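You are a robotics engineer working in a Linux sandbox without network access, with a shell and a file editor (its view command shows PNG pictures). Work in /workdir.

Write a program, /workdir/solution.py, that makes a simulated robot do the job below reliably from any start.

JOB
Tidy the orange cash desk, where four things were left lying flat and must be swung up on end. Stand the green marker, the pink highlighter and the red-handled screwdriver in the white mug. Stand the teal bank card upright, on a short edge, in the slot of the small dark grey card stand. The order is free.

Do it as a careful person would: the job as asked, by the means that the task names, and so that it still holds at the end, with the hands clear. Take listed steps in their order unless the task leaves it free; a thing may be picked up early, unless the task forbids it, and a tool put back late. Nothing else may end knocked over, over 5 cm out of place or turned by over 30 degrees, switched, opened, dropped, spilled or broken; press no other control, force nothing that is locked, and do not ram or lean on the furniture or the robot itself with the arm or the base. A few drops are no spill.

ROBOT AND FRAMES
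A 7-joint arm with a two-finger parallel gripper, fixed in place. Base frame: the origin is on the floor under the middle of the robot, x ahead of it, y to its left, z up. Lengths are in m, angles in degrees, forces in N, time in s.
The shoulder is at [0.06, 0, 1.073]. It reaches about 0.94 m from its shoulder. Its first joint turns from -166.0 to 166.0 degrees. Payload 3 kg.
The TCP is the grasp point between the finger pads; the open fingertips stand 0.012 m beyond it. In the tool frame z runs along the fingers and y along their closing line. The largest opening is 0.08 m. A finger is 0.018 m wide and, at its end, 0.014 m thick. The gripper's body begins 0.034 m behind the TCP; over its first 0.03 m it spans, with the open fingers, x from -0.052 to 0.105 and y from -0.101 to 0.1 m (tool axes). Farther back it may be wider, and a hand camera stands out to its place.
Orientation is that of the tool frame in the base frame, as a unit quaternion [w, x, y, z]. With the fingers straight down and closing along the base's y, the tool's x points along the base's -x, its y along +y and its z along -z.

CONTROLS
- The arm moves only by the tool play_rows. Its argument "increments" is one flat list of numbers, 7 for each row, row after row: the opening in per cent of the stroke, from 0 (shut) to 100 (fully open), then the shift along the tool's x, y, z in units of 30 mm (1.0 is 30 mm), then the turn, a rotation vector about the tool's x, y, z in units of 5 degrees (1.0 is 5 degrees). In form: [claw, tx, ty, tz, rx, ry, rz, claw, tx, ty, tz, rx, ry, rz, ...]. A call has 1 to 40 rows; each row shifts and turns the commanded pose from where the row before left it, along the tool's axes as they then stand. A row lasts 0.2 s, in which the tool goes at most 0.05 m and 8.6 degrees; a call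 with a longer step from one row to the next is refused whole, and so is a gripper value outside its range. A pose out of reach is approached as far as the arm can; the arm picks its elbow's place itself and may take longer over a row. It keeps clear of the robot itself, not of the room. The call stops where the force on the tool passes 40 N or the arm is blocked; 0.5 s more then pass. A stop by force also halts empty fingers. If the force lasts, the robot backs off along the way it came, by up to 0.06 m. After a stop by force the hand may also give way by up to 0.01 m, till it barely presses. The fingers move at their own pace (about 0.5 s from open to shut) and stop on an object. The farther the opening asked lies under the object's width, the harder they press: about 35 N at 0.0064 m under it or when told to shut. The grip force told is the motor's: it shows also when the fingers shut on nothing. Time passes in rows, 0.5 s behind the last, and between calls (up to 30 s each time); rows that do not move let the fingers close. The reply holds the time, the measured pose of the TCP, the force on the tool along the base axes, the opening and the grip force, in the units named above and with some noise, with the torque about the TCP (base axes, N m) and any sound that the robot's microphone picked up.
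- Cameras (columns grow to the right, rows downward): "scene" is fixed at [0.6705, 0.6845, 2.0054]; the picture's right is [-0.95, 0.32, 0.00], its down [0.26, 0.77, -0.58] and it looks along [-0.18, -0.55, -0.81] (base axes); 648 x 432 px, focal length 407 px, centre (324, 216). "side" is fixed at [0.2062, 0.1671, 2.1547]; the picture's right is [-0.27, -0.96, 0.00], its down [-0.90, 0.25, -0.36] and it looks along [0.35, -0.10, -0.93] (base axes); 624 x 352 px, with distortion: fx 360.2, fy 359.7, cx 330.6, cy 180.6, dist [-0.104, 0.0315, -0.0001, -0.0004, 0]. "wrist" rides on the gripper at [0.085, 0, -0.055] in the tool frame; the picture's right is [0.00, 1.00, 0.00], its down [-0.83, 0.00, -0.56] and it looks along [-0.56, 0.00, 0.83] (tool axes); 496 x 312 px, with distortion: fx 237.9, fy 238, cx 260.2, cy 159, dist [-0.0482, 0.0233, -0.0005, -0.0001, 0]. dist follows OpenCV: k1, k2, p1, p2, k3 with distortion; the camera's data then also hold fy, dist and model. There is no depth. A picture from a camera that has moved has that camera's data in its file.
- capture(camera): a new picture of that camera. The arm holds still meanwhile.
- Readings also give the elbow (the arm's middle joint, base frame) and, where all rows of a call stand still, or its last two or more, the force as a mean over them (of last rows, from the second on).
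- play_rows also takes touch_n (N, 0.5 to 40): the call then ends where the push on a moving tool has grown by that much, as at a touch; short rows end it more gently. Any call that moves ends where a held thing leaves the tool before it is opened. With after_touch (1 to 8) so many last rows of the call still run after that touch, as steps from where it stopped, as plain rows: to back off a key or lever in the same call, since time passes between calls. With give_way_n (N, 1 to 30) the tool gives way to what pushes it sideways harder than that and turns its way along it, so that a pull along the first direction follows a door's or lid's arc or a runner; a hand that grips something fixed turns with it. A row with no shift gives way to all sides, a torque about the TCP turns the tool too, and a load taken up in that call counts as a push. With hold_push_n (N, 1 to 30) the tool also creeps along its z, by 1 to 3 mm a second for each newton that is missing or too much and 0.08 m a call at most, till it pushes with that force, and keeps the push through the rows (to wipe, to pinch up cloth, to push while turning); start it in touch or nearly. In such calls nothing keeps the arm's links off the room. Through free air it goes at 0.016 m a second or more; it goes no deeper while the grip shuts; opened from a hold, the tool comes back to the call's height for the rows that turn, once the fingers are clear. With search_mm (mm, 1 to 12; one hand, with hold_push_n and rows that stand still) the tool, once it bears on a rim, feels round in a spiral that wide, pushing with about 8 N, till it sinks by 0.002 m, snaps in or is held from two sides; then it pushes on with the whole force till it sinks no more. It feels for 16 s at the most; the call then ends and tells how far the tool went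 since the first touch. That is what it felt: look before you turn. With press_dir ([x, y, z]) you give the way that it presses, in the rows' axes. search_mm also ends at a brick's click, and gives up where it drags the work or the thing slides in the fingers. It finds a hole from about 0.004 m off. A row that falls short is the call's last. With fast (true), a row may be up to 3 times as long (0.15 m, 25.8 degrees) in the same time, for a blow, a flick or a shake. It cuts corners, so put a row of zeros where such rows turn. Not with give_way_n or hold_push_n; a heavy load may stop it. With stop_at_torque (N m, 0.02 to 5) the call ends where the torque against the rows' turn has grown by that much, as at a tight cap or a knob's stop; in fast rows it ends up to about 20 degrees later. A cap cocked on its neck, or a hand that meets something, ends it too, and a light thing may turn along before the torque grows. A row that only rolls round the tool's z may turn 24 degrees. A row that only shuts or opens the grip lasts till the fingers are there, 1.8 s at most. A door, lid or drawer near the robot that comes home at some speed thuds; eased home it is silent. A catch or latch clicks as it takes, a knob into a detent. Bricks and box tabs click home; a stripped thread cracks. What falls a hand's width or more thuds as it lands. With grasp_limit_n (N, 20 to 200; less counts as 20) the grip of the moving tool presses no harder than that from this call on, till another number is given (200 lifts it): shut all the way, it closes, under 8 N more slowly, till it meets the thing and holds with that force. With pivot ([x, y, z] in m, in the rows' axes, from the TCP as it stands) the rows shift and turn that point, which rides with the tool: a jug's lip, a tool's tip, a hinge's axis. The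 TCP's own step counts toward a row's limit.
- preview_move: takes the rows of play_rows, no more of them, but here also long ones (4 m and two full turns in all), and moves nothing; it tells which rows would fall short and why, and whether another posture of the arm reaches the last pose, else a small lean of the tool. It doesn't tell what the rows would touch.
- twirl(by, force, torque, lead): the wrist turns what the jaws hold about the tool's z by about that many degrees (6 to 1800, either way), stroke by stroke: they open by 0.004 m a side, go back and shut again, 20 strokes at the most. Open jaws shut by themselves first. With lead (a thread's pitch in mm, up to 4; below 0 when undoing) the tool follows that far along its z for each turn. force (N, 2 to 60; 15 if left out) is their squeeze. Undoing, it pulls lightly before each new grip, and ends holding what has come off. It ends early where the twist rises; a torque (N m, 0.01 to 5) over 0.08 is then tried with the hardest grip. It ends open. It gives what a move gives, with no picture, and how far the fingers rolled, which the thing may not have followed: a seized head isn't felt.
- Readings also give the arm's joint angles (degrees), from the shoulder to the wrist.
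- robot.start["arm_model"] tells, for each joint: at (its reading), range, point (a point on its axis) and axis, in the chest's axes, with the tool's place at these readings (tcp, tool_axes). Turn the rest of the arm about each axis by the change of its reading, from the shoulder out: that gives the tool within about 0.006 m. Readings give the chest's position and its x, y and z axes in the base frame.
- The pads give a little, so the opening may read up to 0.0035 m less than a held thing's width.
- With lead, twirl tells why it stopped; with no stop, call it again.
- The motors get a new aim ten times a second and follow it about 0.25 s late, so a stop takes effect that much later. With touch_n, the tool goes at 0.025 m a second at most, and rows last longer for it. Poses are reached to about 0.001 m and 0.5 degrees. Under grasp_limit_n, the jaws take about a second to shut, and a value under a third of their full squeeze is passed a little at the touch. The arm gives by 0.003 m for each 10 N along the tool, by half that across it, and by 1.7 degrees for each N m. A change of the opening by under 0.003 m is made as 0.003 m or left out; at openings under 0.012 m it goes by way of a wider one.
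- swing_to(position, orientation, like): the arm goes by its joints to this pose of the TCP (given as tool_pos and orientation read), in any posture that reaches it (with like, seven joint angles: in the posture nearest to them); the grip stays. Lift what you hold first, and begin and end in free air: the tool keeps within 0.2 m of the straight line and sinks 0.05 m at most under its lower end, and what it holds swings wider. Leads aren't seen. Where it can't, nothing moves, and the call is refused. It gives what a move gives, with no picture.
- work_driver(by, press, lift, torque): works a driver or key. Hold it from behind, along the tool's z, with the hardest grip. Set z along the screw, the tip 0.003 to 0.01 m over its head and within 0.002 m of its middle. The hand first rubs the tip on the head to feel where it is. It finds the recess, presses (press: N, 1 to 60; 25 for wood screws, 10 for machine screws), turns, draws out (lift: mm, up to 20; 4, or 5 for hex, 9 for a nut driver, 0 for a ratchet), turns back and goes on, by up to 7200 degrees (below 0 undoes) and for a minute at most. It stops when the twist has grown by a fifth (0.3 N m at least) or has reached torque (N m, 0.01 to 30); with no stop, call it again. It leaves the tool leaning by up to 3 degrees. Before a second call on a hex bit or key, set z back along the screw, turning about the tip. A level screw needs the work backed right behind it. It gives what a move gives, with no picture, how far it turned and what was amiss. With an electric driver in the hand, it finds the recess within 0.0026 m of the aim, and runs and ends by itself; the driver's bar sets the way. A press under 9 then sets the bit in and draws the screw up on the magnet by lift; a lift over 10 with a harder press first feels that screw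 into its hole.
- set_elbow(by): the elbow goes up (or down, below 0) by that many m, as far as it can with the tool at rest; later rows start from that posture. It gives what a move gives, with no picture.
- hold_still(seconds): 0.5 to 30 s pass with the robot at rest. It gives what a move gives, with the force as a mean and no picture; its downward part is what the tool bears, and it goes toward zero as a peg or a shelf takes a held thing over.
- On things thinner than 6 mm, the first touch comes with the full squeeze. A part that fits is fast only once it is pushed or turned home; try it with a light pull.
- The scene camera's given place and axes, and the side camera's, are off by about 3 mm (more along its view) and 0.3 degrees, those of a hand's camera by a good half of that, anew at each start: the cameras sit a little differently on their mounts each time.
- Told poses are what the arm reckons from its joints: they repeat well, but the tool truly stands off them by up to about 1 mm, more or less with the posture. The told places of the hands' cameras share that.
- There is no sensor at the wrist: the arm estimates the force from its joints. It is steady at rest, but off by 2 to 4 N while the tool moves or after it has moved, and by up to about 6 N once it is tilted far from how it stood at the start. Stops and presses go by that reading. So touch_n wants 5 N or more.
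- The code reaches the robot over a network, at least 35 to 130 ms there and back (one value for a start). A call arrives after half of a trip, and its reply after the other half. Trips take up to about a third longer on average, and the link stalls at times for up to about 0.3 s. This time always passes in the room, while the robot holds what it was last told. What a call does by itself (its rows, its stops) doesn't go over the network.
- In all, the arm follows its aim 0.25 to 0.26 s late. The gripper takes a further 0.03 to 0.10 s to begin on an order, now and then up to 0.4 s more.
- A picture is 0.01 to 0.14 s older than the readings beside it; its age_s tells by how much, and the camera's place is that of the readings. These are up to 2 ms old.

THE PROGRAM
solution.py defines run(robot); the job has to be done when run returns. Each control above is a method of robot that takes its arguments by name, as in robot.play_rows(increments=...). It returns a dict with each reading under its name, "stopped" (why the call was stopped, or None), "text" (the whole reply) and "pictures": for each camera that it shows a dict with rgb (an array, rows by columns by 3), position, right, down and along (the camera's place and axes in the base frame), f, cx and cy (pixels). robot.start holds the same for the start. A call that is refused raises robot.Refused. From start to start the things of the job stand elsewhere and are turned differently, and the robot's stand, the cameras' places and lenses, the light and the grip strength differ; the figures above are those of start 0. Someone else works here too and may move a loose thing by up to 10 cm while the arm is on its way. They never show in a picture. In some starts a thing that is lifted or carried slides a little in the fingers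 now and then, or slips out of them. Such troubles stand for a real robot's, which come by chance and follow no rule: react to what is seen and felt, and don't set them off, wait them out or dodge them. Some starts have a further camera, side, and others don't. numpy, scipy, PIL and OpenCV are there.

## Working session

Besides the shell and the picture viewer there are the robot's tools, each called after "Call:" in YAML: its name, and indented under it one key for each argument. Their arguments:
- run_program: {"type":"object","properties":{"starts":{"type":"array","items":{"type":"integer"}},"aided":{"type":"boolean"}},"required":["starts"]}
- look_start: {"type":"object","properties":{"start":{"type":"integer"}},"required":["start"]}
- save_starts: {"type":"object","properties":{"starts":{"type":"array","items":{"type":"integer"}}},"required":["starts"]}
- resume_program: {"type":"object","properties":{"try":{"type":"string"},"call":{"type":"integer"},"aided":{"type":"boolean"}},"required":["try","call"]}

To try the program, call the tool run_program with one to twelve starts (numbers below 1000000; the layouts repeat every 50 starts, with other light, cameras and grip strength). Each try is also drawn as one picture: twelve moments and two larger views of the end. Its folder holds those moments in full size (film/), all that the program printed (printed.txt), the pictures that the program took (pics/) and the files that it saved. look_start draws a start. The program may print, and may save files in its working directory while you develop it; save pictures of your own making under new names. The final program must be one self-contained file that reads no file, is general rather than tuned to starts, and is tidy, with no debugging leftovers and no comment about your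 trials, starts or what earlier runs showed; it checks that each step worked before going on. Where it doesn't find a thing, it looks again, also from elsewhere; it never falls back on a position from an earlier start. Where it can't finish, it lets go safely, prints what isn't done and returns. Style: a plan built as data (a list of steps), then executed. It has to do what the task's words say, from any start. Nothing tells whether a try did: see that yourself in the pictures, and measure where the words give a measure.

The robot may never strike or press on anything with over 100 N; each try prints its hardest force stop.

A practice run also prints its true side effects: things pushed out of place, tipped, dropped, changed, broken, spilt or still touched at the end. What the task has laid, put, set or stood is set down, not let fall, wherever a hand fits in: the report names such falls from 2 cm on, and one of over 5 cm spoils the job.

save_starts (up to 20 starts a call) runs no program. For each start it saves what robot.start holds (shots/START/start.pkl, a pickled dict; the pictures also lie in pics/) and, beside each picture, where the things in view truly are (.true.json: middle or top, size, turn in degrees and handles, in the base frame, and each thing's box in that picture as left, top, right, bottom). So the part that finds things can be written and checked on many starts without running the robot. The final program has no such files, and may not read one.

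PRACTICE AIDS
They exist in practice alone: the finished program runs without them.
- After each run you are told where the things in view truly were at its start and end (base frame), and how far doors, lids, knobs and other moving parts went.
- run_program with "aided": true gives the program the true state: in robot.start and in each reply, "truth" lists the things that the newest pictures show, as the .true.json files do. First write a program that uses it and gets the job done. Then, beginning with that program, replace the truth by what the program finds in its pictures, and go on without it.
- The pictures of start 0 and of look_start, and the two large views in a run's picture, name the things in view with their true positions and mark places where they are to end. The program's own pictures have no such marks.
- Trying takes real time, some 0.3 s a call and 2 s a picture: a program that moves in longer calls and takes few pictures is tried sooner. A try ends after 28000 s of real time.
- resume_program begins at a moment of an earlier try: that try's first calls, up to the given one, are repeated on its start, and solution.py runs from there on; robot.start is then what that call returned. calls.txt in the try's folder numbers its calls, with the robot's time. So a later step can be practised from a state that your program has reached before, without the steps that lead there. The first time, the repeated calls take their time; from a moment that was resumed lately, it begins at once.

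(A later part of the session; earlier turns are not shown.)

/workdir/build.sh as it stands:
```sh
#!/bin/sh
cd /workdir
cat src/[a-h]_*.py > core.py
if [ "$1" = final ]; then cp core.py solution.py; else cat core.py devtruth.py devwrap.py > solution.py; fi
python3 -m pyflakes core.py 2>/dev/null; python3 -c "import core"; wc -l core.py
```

Call:
run_program:
  starts: [150,152,154,156,158,160,162,164]

```text
start 150: the program ran to its end; ended at 375 s after 251 calls; force stops 0; side effects: none; picture: runs/049_start150/film.png
truly, at the start (base frame, m): marker pen middle [0.459, 0.206, 1.119], turned 174.0 degrees; mug middle [0.831, 0.394, 1.157], turned 65.0 degrees; highlighter middle [0.73, 0.042, 1.118], turned 160.0 degrees; cross screwdriver middle [0.609, 0.095, 1.117], turned -90.0 degrees; bank card middle [0.437, 0.335, 1.11], turned -90.0 degrees; payment card stand first well top [0.5, -0.155, 1.122], turned -90.0 degrees; card terminal enter key middle [0.447, -0.031, 1.153], slid to -0.0 (shut 0.0, open 0.003); card terminal zero key middle [0.447, -0.005, 1.153], slid to -0.0 (shut 0.0, open 0.003); card terminal nine key middle [0.473, -0.031, 1.153], slid to -0.0 (shut 0.0, open 0.003); card terminal clear key middle [0.447, 0.021, 1.153], slid to -0.0 (shut 0.0, open 0.003); card terminal eight key middle [0.473, -0.005, 1.153], slid to -0.0 (shut 0.0, open 0.003); card terminal seven key middle [0.473, 0.021, 1.153], slid to -0.0 (shut 0.0, open 0.003); card terminal six key middle [0.499, -0.031, 1.153], slid to -0.0 (shut 0.0, open 0.003); card terminal five key middle [0.499, -0.005, 1.153], slid to -0.0 (shut 0.0, open 0.003); card terminal four key middle [0.499, 0.021, 1.153], slid to -0.0 (shut 0.0, open 0.003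); card terminal three key middle [0.525, -0.031, 1.153], slid to -0.0 (shut 0.0, open 0.003)
truly, at the end (base frame, m): marker pen middle [0.839, 0.361, 1.185], turned 124.0 degrees; mug middle [0.831, 0.394, 1.157], turned 65.0 degrees; highlighter middle [0.818, 0.4, 1.178], turned -70.0 degrees; cross screwdriver middle [0.807, 0.357, 1.188], turned 131.0 degrees; bank card middle [0.499, -0.154, 1.165], turned 90.0 degrees; payment card stand first well top [0.5, -0.153, 1.122], turned -90.0 degrees; card terminal one key middle [0.525, 0.021, 1.153], slid to -0.0 (shut 0.0, open 0.003); card terminal four key middle [0.499, 0.021, 1.153], slid to -0.0 (shut 0.0, open 0.003); card terminal two key middle [0.525, -0.005, 1.153], slid to -0.0 (shut 0.0, open 0.003); card terminal middle [0.53, -0.005, 1.141], turned -90.0 degrees
truly, parts that move: card terminal enter key slides from 0 (shut) to 3 (open) mm: -0 at the start, -0 to -0 on the way, -0 at the end; card terminal zero key slides from 0 (shut) to 3 (open) mm: -0 at the start, -0 to -0 on the way, -0 at the end; card terminal nine key slides from 0 (shut) to 3 (open) mm: -0 at the start, -0 to -0 on the way, -0 at the end; card terminal clear key slides from 0 (shut) to 3 (open) mm: -0 at the start, -0 to -0 on the way, -0 at the end; card terminal eight key slides from 0 (shut) to 3 (open) mm: -0 at the start, -0 to -0 on the way, -0 at the end; card terminal seven key slides from 0 (shut) to 3 (open) mm: -0 at the start, -0 to -0 on the way, -0 at the end; card terminal six key slides from 0 (shut) to 3 (open) mm: -0 at the start, -0 to -0 on the way, -0 at the end; card terminal five key slides from 0 (shut) to 3 (open) mm: -0 at the start, -0 to -0 on the way, -0 at the end
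All four things stand where they should.

start 152: the program ran to its end; ended at 381 s after 253 calls; force stops 0; side effects: none; picture: runs/049_start152/film.png
truly, at the start (base frame, m): marker pen middle [0.283, 0.628, 1.119], turned 3.0 degrees; mug middle [0.258, 0.826, 1.157], turned 92.0 degrees; highlighter middle [0.426, 0.59, 1.118], turned 125.0 degrees; cross screwdriver middle [0.328, 0.462, 1.117], turned -45.0 degrees; bank card middle [0.037, 0.511, 1.11], turned -45.0 degrees; payment card stand first well top [0.428, 0.209, 1.122], turned -45.0 degrees; card terminal nine key middle [0.321, 0.277, 1.153], slid to -0.0 (shut 0.0, open 0.003); card terminal enter key middle [0.303, 0.259, 1.153], slid to -0.0 (shut 0.0, open 0.003); card terminal six key middle [0.339, 0.296, 1.153], slid to -0.0 (shut 0.0, open 0.003); card terminal three key middle [0.358, 0.314, 1.153], slid to -0.0 (shut 0.0, open 0.003); card terminal eight key middle [0.303, 0.296, 1.153], slid to -0.0 (shut 0.0, open 0.003); card terminal zero key middle [0.284, 0.277, 1.153], slid to -0.0 (shut 0.0, open 0.003); card terminal five key middle [0.321, 0.314, 1.153], slid to -0.0 (shut 0.0, open 0.003); payment card stand middle [0.428, 0.209, 1.131], turned -45.0 degrees; card terminal two key middle [0.339, 0.332, 1.153], slid to -0.0 (shut 0.0, open 0.003); card terminal seven key middle [0.284, 0.314, 1.153], slid to -0.0 (shut 0.0, open 0.003)
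truly, at the end (base frame, m): marker pen middle [0.239, 0.818, 1.185], turned 158.0 degrees; mug middle [0.258, 0.826, 1.157], turned 92.0 degrees; highlighter middle [0.282, 0.813, 1.178], turned 174.0 degrees; cross screwdriver middle [0.258, 0.781, 1.188], turned -175.0 degrees; bank card middle [0.431, 0.208, 1.165], turned -45.0 degrees; payment card stand first well top [0.43, 0.207, 1.122], turned -45.0 degrees
truly, parts that move: card terminal nine key slides from 0 (shut) to 3 (open) mm: -0 at the start, -0 to -0 on the way, -0 at the end; card terminal enter key slides from 0 (shut) to 3 (open) mm: -0 at the start, -0 to -0 on the way, -0 at the end; card terminal six key slides from 0 (shut) to 3 (open) mm: -0 at the start, -0 to -0 on the way, -0 at the end; card terminal three key slides from 0 (shut) to 3 (open) mm: -0 at the start, -0 to -0 on the way, -0 at the end; card terminal eight key slides from 0 (shut) to 3 (open) mm: -0 at the start, -0 to -0 on the way, -0 at the end; card terminal zero key slides from 0 (shut) to 3 (open) mm: -0 at the start, -0 to -0 on the way, -0 at the end; card terminal five key slides from 0 (shut) to 3 (open) mm: -0 at the start, -0 to -0 on the way, -0 at the end; card terminal two key slides from 0 (shut) to 3 (open) mm: -0 at the start, -0 to -0 on the way, -0 at the end
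pink highlighter, pick_up: the pink highlighter is no longer where it was
All four things stand where they should.

start 154: the program ran to its end; ended at 409 s after 274 calls; force stops 1, the hardest at 40 N; side effects: none; picture: runs/049_start154/film.png
truly, at the start (base frame, m): marker pen middle [0.375, 0.29, 1.119], turned 40.0 degrees; mug middle [0.673, 0.368, 1.157], turned 162.0 degrees; highlighter middle [0.489, 0.363, 1.118], turned 97.0 degrees; cross screwdriver middle [0.559, 0.145, 1.117], turned -90.0 degrees; bank card middle [0.387, 0.385, 1.11], turned -90.0 degrees; payment card stand first well top [0.45, -0.105, 1.122], turned -90.0 degrees; card terminal clear key middle [0.397, 0.071, 1.153], slid to -0.0 (shut 0.0, open 0.003); card terminal zero key middle [0.397, 0.045, 1.153], slid to -0.0 (shut 0.0, open 0.003); card terminal seven key middle [0.423, 0.071, 1.153], slid to -0.0 (shut 0.0, open 0.003); card terminal eight key middle [0.423, 0.045, 1.153], slid to -0.0 (shut 0.0, open 0.003); card terminal enter key middle [0.397, 0.019, 1.153], slid to -0.0 (shut 0.0, open 0.003); card terminal four key middle [0.449, 0.071, 1.153], slid to -0.0 (shut 0.0, open 0.003); card terminal nine key middle [0.423, 0.019, 1.153], slid to -0.0 (shut 0.0, open 0.003); card terminal five key middle [0.449, 0.045, 1.153], slid to -0.0 (shut 0.0, open 0.003); card terminal one key middle [0.475, 0.071, 1.153], slid to -0.0 (shut 0.0, open 0.003); card terminal six key middle [0.449, 0.019, 1.153], slid to -0.0 (shut 0.0, open 0.003)
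truly, at the end (base frame, m): marker pen middle [0.712, 0.352, 1.185], turned -38.0 degrees; mug middle [0.673, 0.368, 1.157], turned 162.0 degrees; highlighter middle [0.692, 0.385, 1.178], turned 86.0 degrees; cross screwdriver middle [0.671, 0.344, 1.188], turned 136.0 degrees; bank card middle [0.449, -0.104, 1.165], turned 90.0 degrees; payment card stand first well top [0.45, -0.103, 1.122], turned -90.0 degrees; card terminal one key middle [0.475, 0.071, 1.153], slid to -0.0 (shut 0.0, open 0.003); card terminal four key middle [0.449, 0.071, 1.153], slid to -0.0 (shut 0.0, open 0.003); card terminal seven key middle [0.423, 0.071, 1.153], slid to -0.0 (shut 0.0, open 0.003); card terminal two key middle [0.475, 0.045, 1.153], slid to -0.0 (shut 0.0, open 0.003); card terminal clear key middle [0.397, 0.071, 1.153], slid to -0.0 (shut 0.0, open 0.003); card terminal five key middle [0.449, 0.045, 1.153], slid to -0.0 (shut 0.0, open 0.003); card terminal middle [0.48, 0.045, 1.141], turned -90.0 degrees; card terminal eight key middle [0.423, 0.045, 1.153], slid to -0.0 (shut 0.0, open 0.003); card terminal three key middle [0.475, 0.019, 1.153], slid to -0.0 (shut 0.0, open 0.003); card terminal zero key middle [0.397, 0.045, 1.153], slid to -0.0 (shut 0.0, open 0.003)
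truly, parts that move: card terminal clear key slides from 0 (shut) to 3 (open) mm: -0 at the start, -0 to -0 on the way, -0 at the end; card terminal zero key slides from 0 (shut) to 3 (open) mm: -0 at the start, -0 to -0 on the way, -0 at the end; card terminal seven key slides from 0 (shut) to 3 (open) mm: -0 at the start, -0 to -0 on the way, -0 at the end; card terminal eight key slides from 0 (shut) to 3 (open) mm: -0 at the start, -0 to -0 on the way, -0 at the end; card terminal enter key slides from 0 (shut) to 3 (open) mm: -0 at the start, -0 to -0 on the way, -0 at the end; card terminal four key slides from 0 (shut) to 3 (open) mm: -0 at the start, -0 to -0 on the way, -0 at the end; card terminal nine key slides from 0 (shut) to 3 (open) mm: -0 at the start, -0 to -0 on the way, -0 at the end; card terminal five key slides from 0 (shut) to 3 (open) mm: -0 at the start, -0 to -0 on the way, -0 at the end
pink highlighter, pick_up: the pink highlighter is no longer where it was
All four things stand where they should.

start 156: the program ran to its end; ended at 474 s after 318 calls; force stops 0; side effects: none; picture: runs/049_start156/film.png
truly, at the start (base frame, m): marker pen middle [0.504, 0.28, 1.119], turned -2.0 degrees; mug middle [0.744, 0.285, 1.157], turned 83.0 degrees; highlighter middle [0.721, 0.429, 1.118], turned 117.0 degrees; cross screwdriver middle [0.659, 0.195, 1.117], turned -90.0 degrees; bank card middle [0.487, 0.435, 1.11], turned -90.0 degrees; payment card stand first well top [0.55, -0.055, 1.122], turned -90.0 degrees; card terminal enter key middle [0.497, 0.069, 1.153], slid to -0.0 (shut 0.0, open 0.003); card terminal nine key middle [0.523, 0.069, 1.153], slid to -0.0 (shut 0.0, open 0.003); card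 terminal zero key middle [0.497, 0.095, 1.153], slid to -0.0 (shut 0.0, open 0.003); card terminal eight key middle [0.523, 0.095, 1.153], slid to -0.0 (shut 0.0, open 0.003); card terminal six key middle [0.549, 0.069, 1.153], slid to -0.0 (shut 0.0, open 0.003); card terminal clear key middle [0.497, 0.121, 1.153], slid to -0.0 (shut 0.0, open 0.003); card terminal five key middle [0.549, 0.095, 1.153], slid to -0.0 (shut 0.0, open 0.003); card terminal seven key middle [0.523, 0.121, 1.153], slid to -0.0 (shut 0.0, open 0.003); card terminal three key middle [0.575, 0.069, 1.153], slid to -0.0 (shut 0.0, open 0.003); card terminal four key middle [0.549, 0.121, 1.153], slid to -0.0 (shut 0.0, open 0.003)
truly, at the end (base frame, m): marker pen middle [0.751, 0.254, 1.184], turned 77.0 degrees; mug middle [0.744, 0.285, 1.157], turned 83.0 degrees; highlighter middle [0.745, 0.29, 1.178], turned 72.0 degrees; cross screwdriver middle [0.717, 0.263, 1.188], turned 111.0 degrees; bank card middle [0.551, -0.056, 1.165], turned 90.0 degrees; payment card stand first well top [0.55, -0.057, 1.122], turned -90.0 degrees; card terminal one key middle [0.575, 0.121, 1.153], slid to -0.0 (shut 0.0, open 0.003); card terminal four key middle [0.549, 0.121, 1.153], slid to -0.0 (shut 0.0, open 0.003); card terminal seven key middle [0.523, 0.121, 1.153], slid to -0.0 (shut 0.0, open 0.003); card terminal two key middle [0.575, 0.095, 1.153], slid to -0.0 (shut 0.0, open 0.003); card terminal five key middle [0.549, 0.095, 1.153], slid to -0.0 (shut 0.0, open 0.003); card terminal clear key middle [0.497, 0.121, 1.153], slid to -0.0 (shut 0.0, open 0.003); card terminal middle [0.58, 0.095, 1.141], turned -90.0 degrees; card terminal eight key middle [0.523, 0.095, 1.153],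 slid to -0.0 (shut 0.0, open 0.003); card terminal three key middle [0.575, 0.069, 1.153], slid to -0.0 (shut 0.0, open 0.003); card terminal six key middle [0.549, 0.069, 1.153], slid to -0.0 (shut 0.0, open 0.003)
truly, parts that move: card terminal enter key slides from 0 (shut) to 3 (open) mm: -0 at the start, -0 to -0 on the way, -0 at the end; card terminal nine key slides from 0 (shut) to 3 (open) mm: -0 at the start, -0 to -0 on the way, -0 at the end; card terminal zero key slides from 0 (shut) to 3 (open) mm: -0 at the start, -0 to -0 on the way, -0 at the end; card terminal eight key slides from 0 (shut) to 3 (open) mm: -0 at the start, -0 to -0 on the way, -0 at the end; card terminal six key slides from 0 (shut) to 3 (open) mm: -0 at the start, -0 to -0 on the way, -0 at the end; card terminal clear key slides from 0 (shut) to 3 (open) mm: -0 at the start, -0 to -0 on the way, -0 at the end; card terminal five key slides from 0 (shut) to 3 (open) mm: -0 at the start, -0 to -0 on the way, -0 at the end; card terminal seven key slides from 0 (shut) to 3 (open) mm: -0 at the start, -0 to -0 on the way, -0 at the end
green marker, pick_up: the green marker slipped out of the fingers
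red-handled screwdriver, pick_up: the red-handled screwdriver slipped out of the fingers
All four things stand where they should.

start 158: the program ran to its end; ended at 348 s after 235 calls; force stops 0; side effects: none; picture: runs/049_start158/film.png
truly, at the start (base frame, m): marker pen middle [0.643, 0.229, 1.119], turned -146.0 degrees; mug middle [0.667, 0.419, 1.157], turned 152.0 degrees; highlighter middle [0.446, 0.268, 1.118], turned -53.0 degrees; cross screwdriver middle [0.559, 0.145, 1.117], turned -90.0 degrees; bank card middle [0.387, 0.385, 1.11], turned -90.0 degrees; payment card stand first well top [0.45, -0.105, 1.122], turned -90.0 degrees; payment card stand middle [0.45, -0.105, 1.131], turned -90.0 degrees; card terminal enter key middle [0.397, 0.019, 1.153], slid to -0.0 (shut 0.0, open 0.003); card terminal nine key middle [0.423, 0.019, 1.153], slid to -0.0 (shut 0.0, open 0.003); card terminal six key middle [0.449, 0.019, 1.153], slid to -0.0 (shut 0.0, open 0.003); card terminal three key middle [0.475, 0.019, 1.153], slid to -0.0 (shut 0.0, open 0.003); card terminal zero key middle [0.397, 0.045, 1.153], slid to -0.0 (shut 0.0, open 0.003); card terminal eight key middle [0.423, 0.045, 1.153], slid to -0.0 (shut 0.0, open 0.003); card terminal five key middle [0.449, 0.045, 1.153], slid to -0.0 (shut 0.0, open 0.003); card terminal two key middle [0.475, 0.045, 1.153], slid to -0.0 (shut 0.0, open 0.003); card terminal clear key middle [0.397, 0.071, 1.153], slid to -0.0 (shut 0.0, open 0.003)
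truly, at the end (base frame, m): marker pen middle [0.705, 0.399, 1.185], turned -34.0 degrees; mug middle [0.667, 0.419, 1.157], turned 152.0 degrees; highlighter middle [0.682, 0.434, 1.178], turned -89.0 degrees; cross screwdriver middle [0.673, 0.388, 1.188], turned 142.0 degrees; bank card middle [0.448, -0.103, 1.165], turned 90.0 degrees; payment card stand first well top [0.45, -0.103, 1.122], turned -90.0 degrees; card terminal one key middle [0.475, 0.071, 1.153], slid to -0.0 (shut 0.0, open 0.003); card terminal four key middle [0.449, 0.071, 1.153], slid to -0.0 (shut 0.0, open 0.003); card terminal seven key middle [0.423, 0.071, 1.153], slid to -0.0 (shut 0.0, open 0.003); card terminal two key middle [0.475, 0.045, 1.153], slid to -0.0 (shut 0.0, open 0.003); card terminal clear key middle [0.397, 0.071, 1.153], slid to -0.0 (shut 0.0, open 0.003); card terminal five key middle [0.449, 0.045, 1.153], slid to -0.0 (shut 0.0, open 0.003); card terminal middle [0.48, 0.045, 1.141], turned -90.0 degrees
truly, parts that move: card terminal enter key slides from 0 (shut) to 3 (open) mm: -0 at the start, -0 to -0 on the way, -0 at the end; card terminal nine key slides from 0 (shut) to 3 (open) mm: -0 at the start, -0 to -0 on the way, -0 at the end; card terminal six key slides from 0 (shut) to 3 (open) mm: -0 at the start, -0 to -0 on the way, -0 at the end; card terminal three key slides from 0 (shut) to 3 (open) mm: -0 at the start, -0 to -0 on the way, -0 at the end; card terminal zero key slides from 0 (shut) to 3 (open) mm: -0 at the start, -0 to -0 on the way, -0 at the end; card terminal eight key slides from 0 (shut) to 3 (open) mm: -0 at the start, -0 to -0 on the way, -0 at the end; card terminal five key slides from 0 (shut) to 3 (open) mm: -0 at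 the start, -0 to -0 on the way, -0 at the end; card terminal two key slides from 0 (shut) to 3 (open) mm: -0 at the start, -0 to -0 on the way, -0 at the end
All four things stand where they should.

start 160: the program ran to its end; ended at 551 s after 376 calls; force stops 0; side effects: none; picture: runs/049_start160/film.png
truly, at the start (base frame, m): marker pen middle [0.514, 0.41, 1.119], turned 74.0 degrees; mug middle [0.819, 0.396, 1.157], turned 57.0 degrees; highlighter middle [0.743, 0.067, 1.118], turned -153.0 degrees; cross screwdriver middle [0.609, 0.145, 1.117], turned -90.0 degrees; bank card middle [0.437, 0.385, 1.11], turned -90.0 degrees; payment card stand first well top [0.5, -0.105, 1.122], turned -90.0 degrees; payment card stand middle [0.5, -0.105, 1.131], turned -90.0 degrees; card terminal enter key middle [0.447, 0.019, 1.153], slid to -0.0 (shut 0.0, open 0.003); card terminal nine key middle [0.473, 0.019, 1.153], slid to -0.0 (shut 0.0, open 0.003); card terminal six key middle [0.499, 0.019, 1.153], slid to -0.0 (shut 0.0, open 0.003); card terminal three key middle [0.525, 0.019, 1.153], slid to -0.0 (shut 0.0, open 0.003); card terminal zero key middle [0.447, 0.045, 1.153], slid to -0.0 (shut 0.0, open 0.003); card terminal eight key middle [0.473, 0.045, 1.153], slid to -0.0 (shut 0.0, open 0.003); card terminal five key middle [0.499, 0.045, 1.153], slid to -0.0 (shut 0.0, open 0.003); card terminal two key middle [0.525, 0.045, 1.153], slid to -0.0 (shut 0.0, open 0.003); card terminal clear key middle [0.447, 0.071, 1.153], slid to -0.0 (shut 0.0, open 0.003)
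truly, at the end (base frame, m): marker pen middle [0.798, 0.402, 1.185], turned -50.0 degrees; mug middle [0.819, 0.396, 1.157], turned 58.0 degrees; highlighter middle [0.828, 0.367, 1.178], turned -24.0 degrees; cross screwdriver middle [0.787, 0.367, 1.187], turned 127.0 degrees; bank card middle [0.502, -0.104, 1.165], turned -90.0 degrees; payment card stand first well top [0.5, -0.103, 1.122], turned -90.0 degrees
truly, parts that move: card terminal enter key slides from 0 (shut) to 3 (open) mm: -0 at the start, -0 to -0 on the way, -0 at the end; card terminal nine key slides from 0 (shut) to 3 (open) mm: -0 at the start, -0 to -0 on the way, -0 at the end; card terminal six key slides from 0 (shut) to 3 (open) mm: -0 at the start, -0 to -0 on the way, -0 at the end; card terminal three key slides from 0 (shut) to 3 (open) mm: -0 at the start, -0 to -0 on the way, -0 at the end; card terminal zero key slides from 0 (shut) to 3 (open) mm: -0 at the start, -0 to -0 on the way, -0 at the end; card terminal eight key slides from 0 (shut) to 3 (open) mm: -0 at the start, -0 to -0 on the way, -0 at the end; card terminal five key slides from 0 (shut) to 3 (open) mm: -0 at the start, -0 to -0 on the way, -0 at the end; card terminal two key slides from 0 (shut) to 3 (open) mm: -0 at the start, -0 to -0 on the way, -0 at the end
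pink highlighter, pick_up: the pink highlighter is no longer where it was
pink highlighter, stand_in_mug: the move was cut short (stopped in row 4: the held thing left the tool; the commanded pose is now the measured one)
green marker, stand_in_mug: the move was cut short (stopped in row 4: the held thing left the tool; the commanded pose is now the measured one)
teal bank card, square_up: the move was cut short (stopped in row 20: the held thing left the tool; the commanded pose is now the measured one)
All four things stand where they should.

start 162: the program ran to its end; ended at 347 s after 250 calls; force stops 0; side effects: none; picture: runs/049_start162/film.png
truly, at the start (base frame, m): marker pen middle [0.506, 0.245, 1.119], turned -143.0 degrees; mug middle [0.66, 0.299, 1.157], turned 116.0 degrees; highlighter middle [0.735, 0.116, 1.118], turned 74.0 degrees; cross screwdriver middle [0.559, 0.145, 1.117], turned -90.0 degrees; bank card middle [0.387, 0.385, 1.11], turned -90.0 degrees; payment card stand first well top [0.45, -0.105, 1.122], turned -90.0 degrees
truly, at the end (base frame, m): marker pen middle [0.685, 0.267, 1.185], turned -50.0 degrees; mug middle [0.66, 0.299, 1.157], turned 116.0 degrees; highlighter middle [0.667, 0.307, 1.178], turned -87.0 degrees; cross screwdriver middle [0.643, 0.28, 1.188], turned 93.0 degrees; bank card middle [0.451, -0.105, 1.165], turned 90.0 degrees; payment card stand first well top [0.45, -0.106, 1.122], turned -90.0 degrees; card terminal one key middle [0.475, 0.071, 1.153], slid to -0.0 (shut 0.0, open 0.003); card terminal two key middle [0.475, 0.045, 1.153], slid to -0.0 (shut 0.0, open 0.003); card terminal four key middle [0.449, 0.071, 1.153], slid to -0.0 (shut 0.0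, open 0.003); card terminal middle [0.48, 0.045, 1.141], turned -90.0 degrees; card terminal three key middle [0.475, 0.019, 1.153], slid to -0.0 (shut 0.0, open 0.003); card terminal five key middle [0.449, 0.045, 1.153], slid to -0.0 (shut 0.0, open 0.003); card terminal seven key middle [0.423, 0.071, 1.153], slid to -0.0 (shut 0.0, open 0.003); card terminal six key middle [0.449, 0.019, 1.153], slid to -0.0 (shut 0.0, open 0.003); card terminal eight key middle [0.423, 0.045, 1.153], slid to -0.0 (shut 0.0, open 0.003); card terminal nine key middle [0.423, 0.019, 1.153], slid to -0.0 (shut 0.0, open 0.003)
truly, parts that move: card terminal clear key slides from 0 (shut) to 3 (open) mm: -0 at the start, -0 to -0 on the way, -0 at the end; card terminal seven key slides from 0 (shut) to 3 (open) mm: -0 at the start, -0 to -0 on the way, -0 at the end; card terminal zero key slides from 0 (shut) to 3 (open) mm: -0 at the start, -0 to -0 on the way, -0 at the end; card terminal four key slides from 0 (shut) to 3 (open) mm: -0 at the start, -0 to -0 on the way, -0 at the end; card terminal eight key slides from 0 (shut) to 3 (open) mm: -0 at the start, -0 to -0 on the way, -0 at the end; card terminal one key slides from 0 (shut) to 3 (open) mm: -0 at the start, -0 to -0 on the way, -0 at the end; card terminal five key slides from 0 (shut) to 3 (open) mm: -0 at the start, -0 to -0 on the way, -0 at the end; card terminal enter key slides from 0 (shut) to 3 (open) mm: -0 at the start, -0 to -0 on the way, -0 at the end
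All four things stand where they should.

start 164: the program ran to its end; ended at 674 s after 482 calls; force stops 0; side effects: none; picture: runs/049_start164/film.png
truly, at the start (base frame, m): marker pen middle [0.509, 0.332, 1.119], turned 163.0 degrees; mug middle [0.549, 0.501, 1.157], turned -156.0 degrees; highlighter middle [0.701, 0.122, 1.118], turned -110.0 degrees; cross screwdriver middle [0.559, 0.095, 1.117], turned -90.0 degrees; bank card middle [0.387, 0.335, 1.11], turned -90.0 degrees; payment card stand first well top [0.45, -0.155, 1.122], turned -90.0 degrees; card terminal enter key middle [0.397, -0.031, 1.153], slid to -0.0 (shut 0.0, open 0.003); card terminal zero key middle [0.397, -0.005, 1.153], slid to -0.0 (shut 0.0, open 0.003); card terminal nine key middle [0.423, -0.031, 1.153], slid to -0.0 (shut 0.0, open 0.003); card terminal clear key middle [0.397, 0.021, 1.153], slid to -0.0 (shut 0.0, open 0.003); card terminal eight key middle [0.423, -0.005, 1.153], slid to -0.0 (shut 0.0, open 0.003); card terminal six key middle [0.449, -0.031, 1.153], slid to -0.0 (shut 0.0, open 0.003); card terminal seven key middle [0.423, 0.021, 1.153], slid to -0.0 (shut 0.0, open 0.003); card terminal five key middle [0.449, -0.005, 1.153], slid to -0.0 (shut 0.0, open 0.003); card terminal four key middle [0.449, 0.021, 1.153], slid to -0.0 (shut 0.0, open 0.003); card terminal three key middle [0.475, -0.031, 1.153], slid to -0.0 (shut 0.0, open 0.003)
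truly, at the end (base frame, m): marker pen middle [0.56, 0.533, 1.185], turned -59.0 degrees; mug middle [0.549, 0.501, 1.157], turned -156.0 degrees; highlighter middle [0.588, 0.505, 1.178], turned -38.0 degrees; cross screwdriver middle [0.556, 0.486, 1.187], turned -126.0 degrees; bank card middle [0.452, -0.153, 1.165], turned -90.0 degrees; payment card stand first well top [0.45, -0.153, 1.122], turned -90.0 degrees
truly, parts that move: card terminal enter key slides from 0 (shut) to 3 (open) mm: -0 at the start, -0 to -0 on the way, -0 at the end; card terminal zero key slides from 0 (shut) to 3 (open) mm: -0 at the start, -0 to -0 on the way, -0 at the end; card terminal nine key slides from 0 (shut) to 3 (open) mm: -0 at the start, -0 to -0 on the way, -0 at the end; card terminal clear key slides from 0 (shut) to 3 (open) mm: -0 at the start, -0 to -0 on the way, -0 at the end; card terminal eight key slides from 0 (shut) to 3 (open) mm: -0 at the start, -0 to -0 on the way, -0 at the end; card terminal six key slides from 0 (shut) to 3 (open) mm: -0 at the start, -0 to -0 on the way, -0 at the end; card terminal seven key slides from 0 (shut) to 3 (open) mm: -0 at the start, -0 to -0 on the way, -0 at the end; card terminal five key slides from 0 (shut) to 3 (open) mm: -0 at the start, -0 to -0 on the way, -0 at the end
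red-handled screwdriver, pick_up: the red-handled screwdriver slipped out of the fingers
red-handled screwdriver, pick_up: the move was cut short (stopped in row 2: the held thing left the tool; the commanded pose is now the measured one)
red-handled screwdriver, pick_up: the red-handled screwdriver slipped out of the fingers
red-handled screwdriver, pick_up: the red-handled screwdriver is no longer where it was
red-handled screwdriver, pick_up: the red-handled screwdriver slipped out of the fingers
red-handled screwdriver, stand_in_mug: the move was cut short (stopped in row 5: the held thing left the tool; the commanded pose is now the measured one)
red-handled screwdriver, stand_in_mug: the move was cut short (stopped in row 1: the held thing left the tool; the commanded pose is now the measured one)
teal bank card, square_up: the move was cut short (stopped in row 1: the held thing left the tool; the commanded pose is now the measured one)
All four things stand where they should.
```

```bash
cd /workdir && grep -n -i -E "force|stopp" runs/049_start154/calls.txt | cut -c1-260 | head -20; echo; head -5 runs/049_start154/calls.txt | cut -c1-300; echo; cat runs/049_start154/printed.txt | cut -c1-300 | tail; ls runs/049_start164 runs/049_start164/film; ls runs/049_start164/pics | wc -l
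```

```text
1 0.8 s play_rows
2 0.9 s capture
3 1.1 s capture
4 1.2 s capture
5 1.3 s capture

pink highlighter, pick_up: the pink highlighter is no longer where it was
All four things stand where they should.
runs/049_start164:
calls.txt
film
film.png
pics
printed.txt
solution.py

runs/049_start164/film:
00_0s.png
01_74s.png
02_131s.png
03_177s.png
04_274s.png
05_350s.png
06_406s.png
07_481s.png
08_582s.png
09_622s.png
10_647s.png
11_674s.png
386
```

View /workdir/runs/049_start164/film.png

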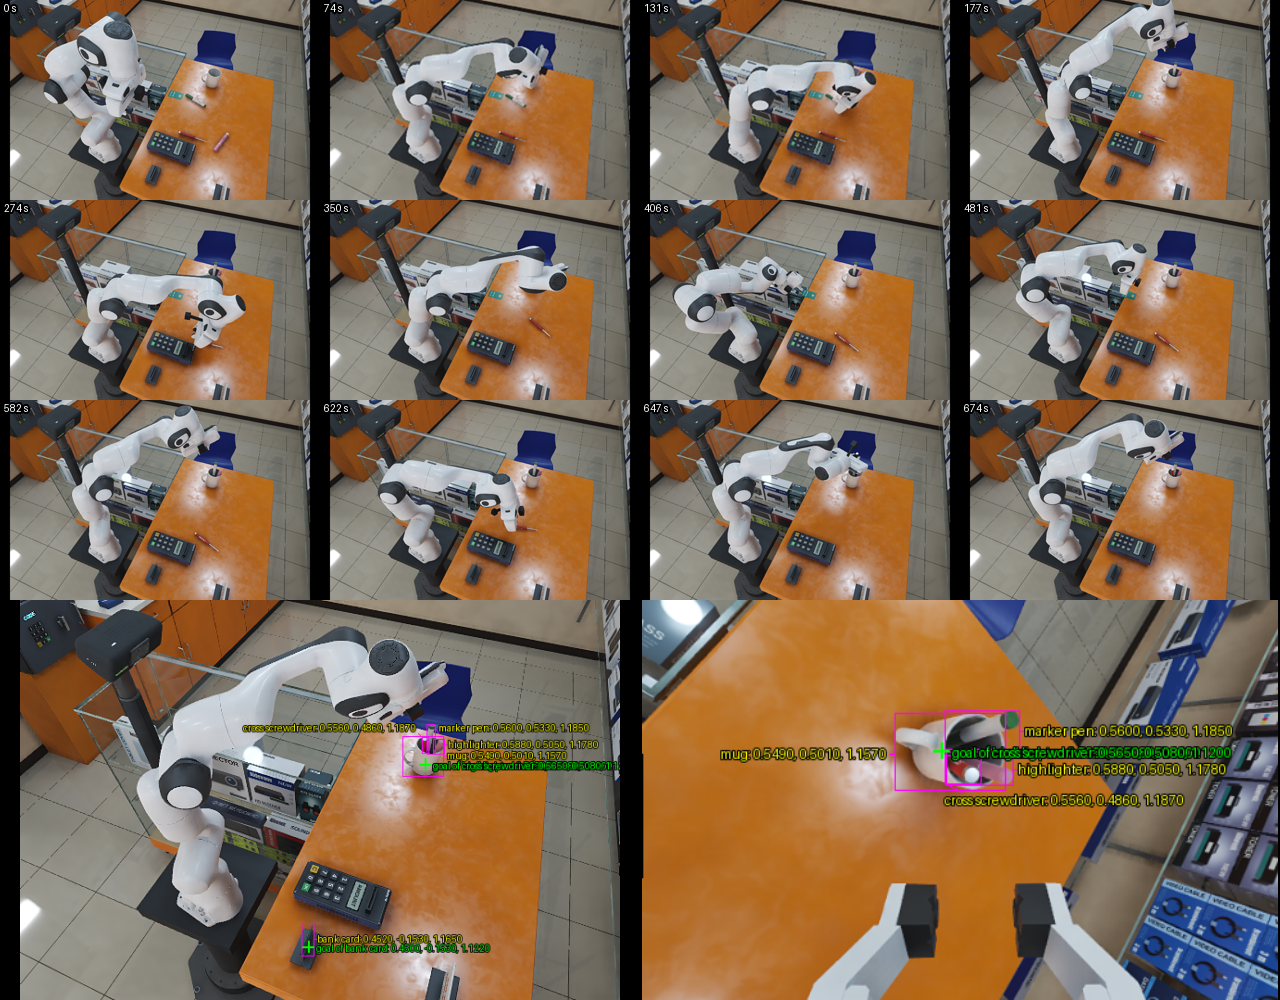

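```bash
cd /workdir && ./build.sh && cat devwrap.py && cat brief.sh && cat lp.py
```

```text
1903 core.py


# ================= development wrapper: logging only
import pickle, sys, time, traceback
_real_run=run
def run(robot):
    out=open('out.txt','w',buffering=1); keep=sys.stdout; sys.stdout=out; np.set_printoptions(suppress=True,linewidth=200,precision=3)
    LOG=[]; T={}; J={}; t0=time.process_time()
    def note(tr):
        for t in tr or []:
            if t['name'] in NAMES:
                th=NAMES[t['name']]; old=T.get(th); T[th]=t
                if old and J and th in J['job'].scene.resting() and 'slide' not in J['tag'] and norm(np.subtract(old['centre'],t['centre']))>0.008: print('    [truly moved]',th.name,old['centre'],t['centre'],J['tag'],len(LOG))
    note(robot.start.get('truth'))
    class Rb:
        start=robot.start; Refused=robot.Refused
        def __getattr__(s,n):
            def call(**kw):
                a=J['job'].arm if J else None
                try: r=getattr(robot,n)(**kw)
                except robot.Refused:
                    print('    [refused]',n,np.degrees(a.q).round(1).tolist(),np.round(kw.get('like',0),1).tolist()); raise
                if n=='swing_to' and not r.get('stopped') and np.abs(np.array(r['joint angles'])-kw['like']).max()>20: print('    [other posture]',r['joint angles'],np.round(kw['like']))
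                if 'time_s' in r: J['t']=r['time_s']
                if n=='capture':
                    note(r.get('truth')); c=kw['camera']
                    LOG.append(dict(tag=J.get('tag'),cam=c,pic=r['pictures'][c],truth=r.get('truth'),q=a.q,tool=tuple(a.tool),width=a.width,load=a.load and a.load.name,hold=a.load and tuple(a.hold),mount=J['job'].eyes.mount_errors[c].copy(),scene={k.name:tuple(v) for k,v in J['job'].scene.items()},standing=[k.name for k in J['job'].scene.standing]))
                    for t in r.get('truth') or []:
                        if a.load and NAMES.get(t['name']) is a.load:
                            e=(a.tool.local(np.array(t['centre']))-a.hold.p)*1000
                            if norm(e)>6.5 and c!='side': print('    [in hand off]',e.round(),a.width,'pic',len(LOG)-1)
                elif r.get('stopped') and 'as much as was asked' not in r['stopped']: print('    [stop]',n,r['stopped'][:90],r['tool_pos'],r['wrist_force'],r['time_s'])
                for l in r.get('text','').split('\n'):
                    if 'sound' in l or 'heard' in l: print('    [sound]',l[:100],r.get('time_s'))
                return r
            return call
    if robot.start['time_s']>0:
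        pics={}
        for c in ('scene','side','wrist'):
            try: pics[c]=robot.capture(camera=c)['pictures'][c]
            except Exception: pass
        Rb.start=dict(robot.start,pictures=pics)
    def E(th,pose):
        k=STAND if th is SLOT else th
        if k not in T: return ''
        return 'err '+str(((pose.p-(np.array(T[k]['centre']) if th in STICKS or th is CARD else truth_pose(T[k]).p))*1000).round().astype(int))
    def spy(cls,name,after=None,before=None):
        f=getattr(cls,name) if isinstance(cls,type) else cls[name]
        def g(*a,**k):
            if before: before(*a)
            r=f(*a,**k)
            try:
                if after: after(r,*a)
            except Exception as e: print('spy',name,e)
            return r
        g.__name__=name
        setattr(cls,name,g) if isinstance(cls,type) else cls.__setitem__(name,g)
    def tag(name):
        def f(job,th=None,*a): J['tag']=name+' '+(th.colour if th else ''); print(f"{J.get('t',0):.0f}s cpu{time.process_time()-t0:.0f} p{len(LOG)}",J['tag'])
        return f
    spy(Job,'__init__',lambda r,job,*a:J.update(job=job))
    for n in ('survey','locate','pick_up','push','set_down','stand_in_mug','check_mug','slide_over_edge','scoop_up','square_up','bring_to_stand','stand_in_slot','check_slot','check_all'):
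        if hasattr(Job,n): spy(Job,n,before=tag(n))
    G=globals()
    spy(Eyes,'survey',lambda r,e:print('   ',*[(m*1000).round(1) for m in e.mount_errors.values()],*[f'{k.name[:9]} {E(k,v)}' for k,v in e.scene.items()]))
    if robot.start['time_s']>250: spy(Eyes,'survey',lambda r,e:[e.scene.pop(k,None) for k in STICKS])
    spy(Eyes,'find',lambda r,e,th:print('    found',th.name,e.scene[DESK].local(e.scene[th].p),E(th,e.scene[th])))
    spy(G,'search_in_mug',lambda r,s,*a:print('    in mug',s.colour,E(s,r),'lean',np.degrees(np.arccos(abs(r.R[2,2]))).round(),T.get(s,{}).get('foot_top_z')) if r else print('   NOT in mug',s.colour,T.get(s,{}).get('foot_top_z')))
    spy(G,'search_in_hand',lambda r,s,v,tool,h:print('    in hand' if r is h else '   [HOLD CHANGED]',s.colour,'before',E(s,tool.then(h)),'after',E(s,tool.then(r)),np.degrees(r.angle_to(h)).round()))
    spy(G,'search_slot',lambda r,*a:print('    slot',round(r.score,2),E(SLOT,r.pose)))
    spy(G,'best_of',lambda r,th,*a:th is CARD_EDGE and print('    edge',round(r.score,2),E(CARD,r.pose)))
    spy(Eyes,'measure_hold',lambda r,e:print('    edge hold',r and (r.p*1000).round(1),e.arm.width))
    spy(G,'plan_scoop',lambda r,arm,sc,c,*a:print('    scoop',sc[DESK].local(c.p[r[0]])[:2].round(3),np.degrees([bearing(sc[DESK].R.T@c.R[r[0],:,2]),r[1]]).round(),r[2]))
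    spy(Job,'grasp',lambda r,j,s,g,q:print('    grasp tilt',np.degrees(np.arcsin(g.R[2,0])).round(),'width',j.arm.width))
    spy(Arm,'follow',lambda r,a,p,*x:'as much as' in (a.stopped or '') and print('    touch',((a.tool.p-p[-1][0].p)*1000).round(1)))
    try: _real_run(Rb())
    except Exception: traceback.print_exc(file=out)
    finally:
        print('END',J.get('t'),[(k.colour,t['foot_top_z'],t['tilt']) for k,t in T.items()]); pickle.dump(LOG,open('log.pkl','wb')); sys.stdout=keep
#!/bin/sh
for d in "$@"; do echo "== $d"; grep -vE "^[0-9]+s cpu|^    (found|in mug|in hand|grasp|touch|scoop|slot|edge|\[[ -]*[0-9])" $d/out.txt | grep -v "hand off\] \[.* -[12][0-9]\.\] 0.00[01]" | cut -c1-170; done
import pickle,sys,cv2,numpy as np
from mont import mont
_c={}
def LOG(run):
    if run not in _c: _c.clear(); _c[run]=pickle.load(open(f'runs/{run}/log.pkl','rb'))
    return _c[run]
if __name__=='__main__':
    ims=[]
    for a in sys.argv[3:]:
        run,ks=a.split(':')
        for k in ks.split(','):
            e=LOG(run)[int(k)]; im=np.array(e['pic']['rgb'])[...,::-1].copy(); cv2.putText(im,f"{run}:{k} {e['tag']}",(3,12),0,0.4,(0,255,255),1); ims.append(im)
    mont(ims,int(sys.argv[1]),'v/m.png',float(sys.argv[2]))
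```

Call:
run_program:
  starts: [164,154]
  aided: true

```text
start 164: the program ran to its end; ended at 632 s after 427 calls; force stops 0; side effects: none; picture: runs/050_start164/film.png
truly, at the start (base frame, m): marker pen middle [0.509, 0.332, 1.119], turned 163.0 degrees; mug middle [0.549, 0.501, 1.157], turned -156.0 degrees; highlighter middle [0.701, 0.122, 1.118], turned -110.0 degrees; cross screwdriver middle [0.559, 0.095, 1.117], turned -90.0 degrees; bank card middle [0.387, 0.335, 1.11], turned -90.0 degrees; payment card stand first well top [0.45, -0.155, 1.122], turned -90.0 degrees; card terminal enter key middle [0.397, -0.031, 1.153], slid to -0.0 (shut 0.0, open 0.003); card terminal zero key middle [0.397, -0.005, 1.153], slid to -0.0 (shut 0.0, open 0.003); card terminal nine key middle [0.423, -0.031, 1.153], slid to -0.0 (shut 0.0, open 0.003); card terminal clear key middle [0.397, 0.021, 1.153], slid to -0.0 (shut 0.0, open 0.003); card terminal eight key middle [0.423, -0.005, 1.153], slid to -0.0 (shut 0.0, open 0.003); card terminal six key middle [0.449, -0.031, 1.153], slid to -0.0 (shut 0.0, open 0.003); card terminal seven key middle [0.423, 0.021, 1.153], slid to -0.0 (shut 0.0, open 0.003); card terminal five key middle [0.449, -0.005, 1.153], slid to -0.0 (shut 0.0, open 0.003); card terminal four key middle [0.449, 0.021, 1.153], slid to -0.0 (shut 0.0, open 0.003); card terminal three key middle [0.475, -0.031, 1.153], slid to -0.0 (shut 0.0, open 0.003)
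truly, at the end (base frame, m): marker pen middle [0.591, 0.504, 1.185], turned -22.0 degrees; mug middle [0.551, 0.503, 1.157], turned -152.0 degrees; highlighter middle [0.559, 0.512, 1.172], turned -141.0 degrees; cross screwdriver middle [0.569, 0.488, 1.186], turned -15.0 degrees; bank card middle [0.452, -0.156, 1.165], turned -90.0 degrees; payment card stand first well top [0.45, -0.157, 1.122], turned -90.0 degrees
truly, parts that move: card terminal enter key slides from 0 (shut) to 3 (open) mm: -0 at the start, -0 to -0 on the way, -0 at the end; card terminal zero key slides from 0 (shut) to 3 (open) mm: -0 at the start, -0 to -0 on the way, -0 at the end; card terminal nine key slides from 0 (shut) to 3 (open) mm: -0 at the start, -0 to -0 on the way, -0 at the end; card terminal clear key slides from 0 (shut) to 3 (open) mm: -0 at the start, -0 to -0 on the way, -0 at the end; card terminal eight key slides from 0 (shut) to 3 (open) mm: -0 at the start, -0 to -0 on the way, -0 at the end; card terminal six key slides from 0 (shut) to 3 (open) mm: -0 at the start, -0 to -0 on the way, -0 at the end; card terminal seven key slides from 0 (shut) to 3 (open) mm: -0 at the start, -0 to -0 on the way, -0 at the end; card terminal five key slides from 0 (shut) to 3 (open) mm: -0 at the start, -0 to -0 on the way, -0 at the end

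start 154: the program ran to its end; ended at 357 s after 243 calls; force stops 0; side effects: none; picture: runs/050_start154/film.png
truly, at the start (base frame, m): marker pen middle [0.375, 0.29, 1.119], turned 40.0 degrees; mug middle [0.673, 0.368, 1.157], turned 162.0 degrees; highlighter middle [0.489, 0.363, 1.118], turned 97.0 degrees; cross screwdriver middle [0.559, 0.145, 1.117], turned -90.0 degrees; bank card middle [0.387, 0.385, 1.11], turned -90.0 degrees; payment card stand first well top [0.45, -0.105, 1.122], turned -90.0 degrees; card terminal clear key middle [0.397, 0.071, 1.153], slid to -0.0 (shut 0.0, open 0.003); card terminal zero key middle [0.397, 0.045, 1.153], slid to -0.0 (shut 0.0, open 0.003); card terminal seven key middle [0.423, 0.071, 1.153], slid to -0.0 (shut 0.0, open 0.003); card terminal eight key middle [0.423, 0.045, 1.153], slid to -0.0 (shut 0.0, open 0.003); card terminal enter key middle [0.397, 0.019, 1.153], slid to -0.0 (shut 0.0, open 0.003); card terminal four key middle [0.449, 0.071, 1.153], slid to -0.0 (shut 0.0, open 0.003); card terminal nine key middle [0.423, 0.019, 1.153], slid to -0.0 (shut 0.0, open 0.003); card terminal five key middle [0.449, 0.045, 1.153], slid to -0.0 (shut 0.0, open 0.003); card terminal one key middle [0.475, 0.071, 1.153], slid to -0.0 (shut 0.0, open 0.003); card terminal six key middle [0.449, 0.019, 1.153], slid to -0.0 (shut 0.0, open 0.003)
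truly, at the end (base frame, m): marker pen middle [0.69, 0.384, 1.185], turned 91.0 degrees; mug middle [0.673, 0.368, 1.157], turned 162.0 degrees; highlighter middle [0.71, 0.351, 1.178], turned 152.0 degrees; cross screwdriver middle [0.675, 0.34, 1.188], turned 141.0 degrees; bank card middle [0.452, -0.103, 1.165], turned 90.0 degrees; payment card stand first well top [0.45, -0.103, 1.122], turned -90.0 degrees; card terminal one key middle [0.475, 0.071, 1.153], slid to -0.0 (shut 0.0, open 0.003); card terminal two key middle [0.475, 0.045, 1.153], slid to -0.0 (shut 0.0, open 0.003); card terminal four key middle [0.449, 0.071, 1.153], slid to -0.0 (shut 0.0, open 0.003); card terminal middle [0.48, 0.045, 1.141], turned -90.0 degrees; card terminal three key middle [0.475, 0.019, 1.153], slid to -0.0 (shut 0.0, open 0.003); card terminal five key middle [0.449, 0.045, 1.153], slid to -0.0 (shut 0.0, open 0.003); card terminal seven key middle [0.423, 0.071, 1.153], slid to -0.0 (shut 0.0, open 0.003); card terminal six key middle [0.449, 0.019, 1.153], slid to -0.0 (shut 0.0, open 0.003); card terminal eight key middle [0.423, 0.045, 1.153], slid to -0.0 (shut 0.0, open 0.003); card terminal clear key middle [0.397, 0.071, 1.153], slid to -0.0 (shut 0.0, open 0.003)
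truly, parts that move: card terminal clear key slides from 0 (shut) to 3 (open) mm: -0 at the start, -0 to -0 on the way, -0 at the end; card terminal zero key slides from 0 (shut) to 3 (open) mm: -0 at the start, -0 to -0 on the way, -0 at the end; card terminal seven key slides from 0 (shut) to 3 (open) mm: -0 at the start, -0 to -0 on the way, -0 at the end; card terminal eight key slides from 0 (shut) to 3 (open) mm: -0 at the start, -0 to -0 on the way, -0 at the end; card terminal enter key slides from 0 (shut) to 3 (open) mm: -0 at the start, -0 to -0 on the way, -0 at the end; card terminal four key slides from 0 (shut) to 3 (open) mm: -0 at the start, -0 to -0 on the way, -0 at the end; card terminal nine key slides from 0 (shut) to 3 (open) mm: -0 at the start, -0 to -0 on the way, -0 at the end; card terminal five key slides from 0 (shut) to 3 (open) mm: -0 at the start, -0 to -0 on the way, -0 at the end
```

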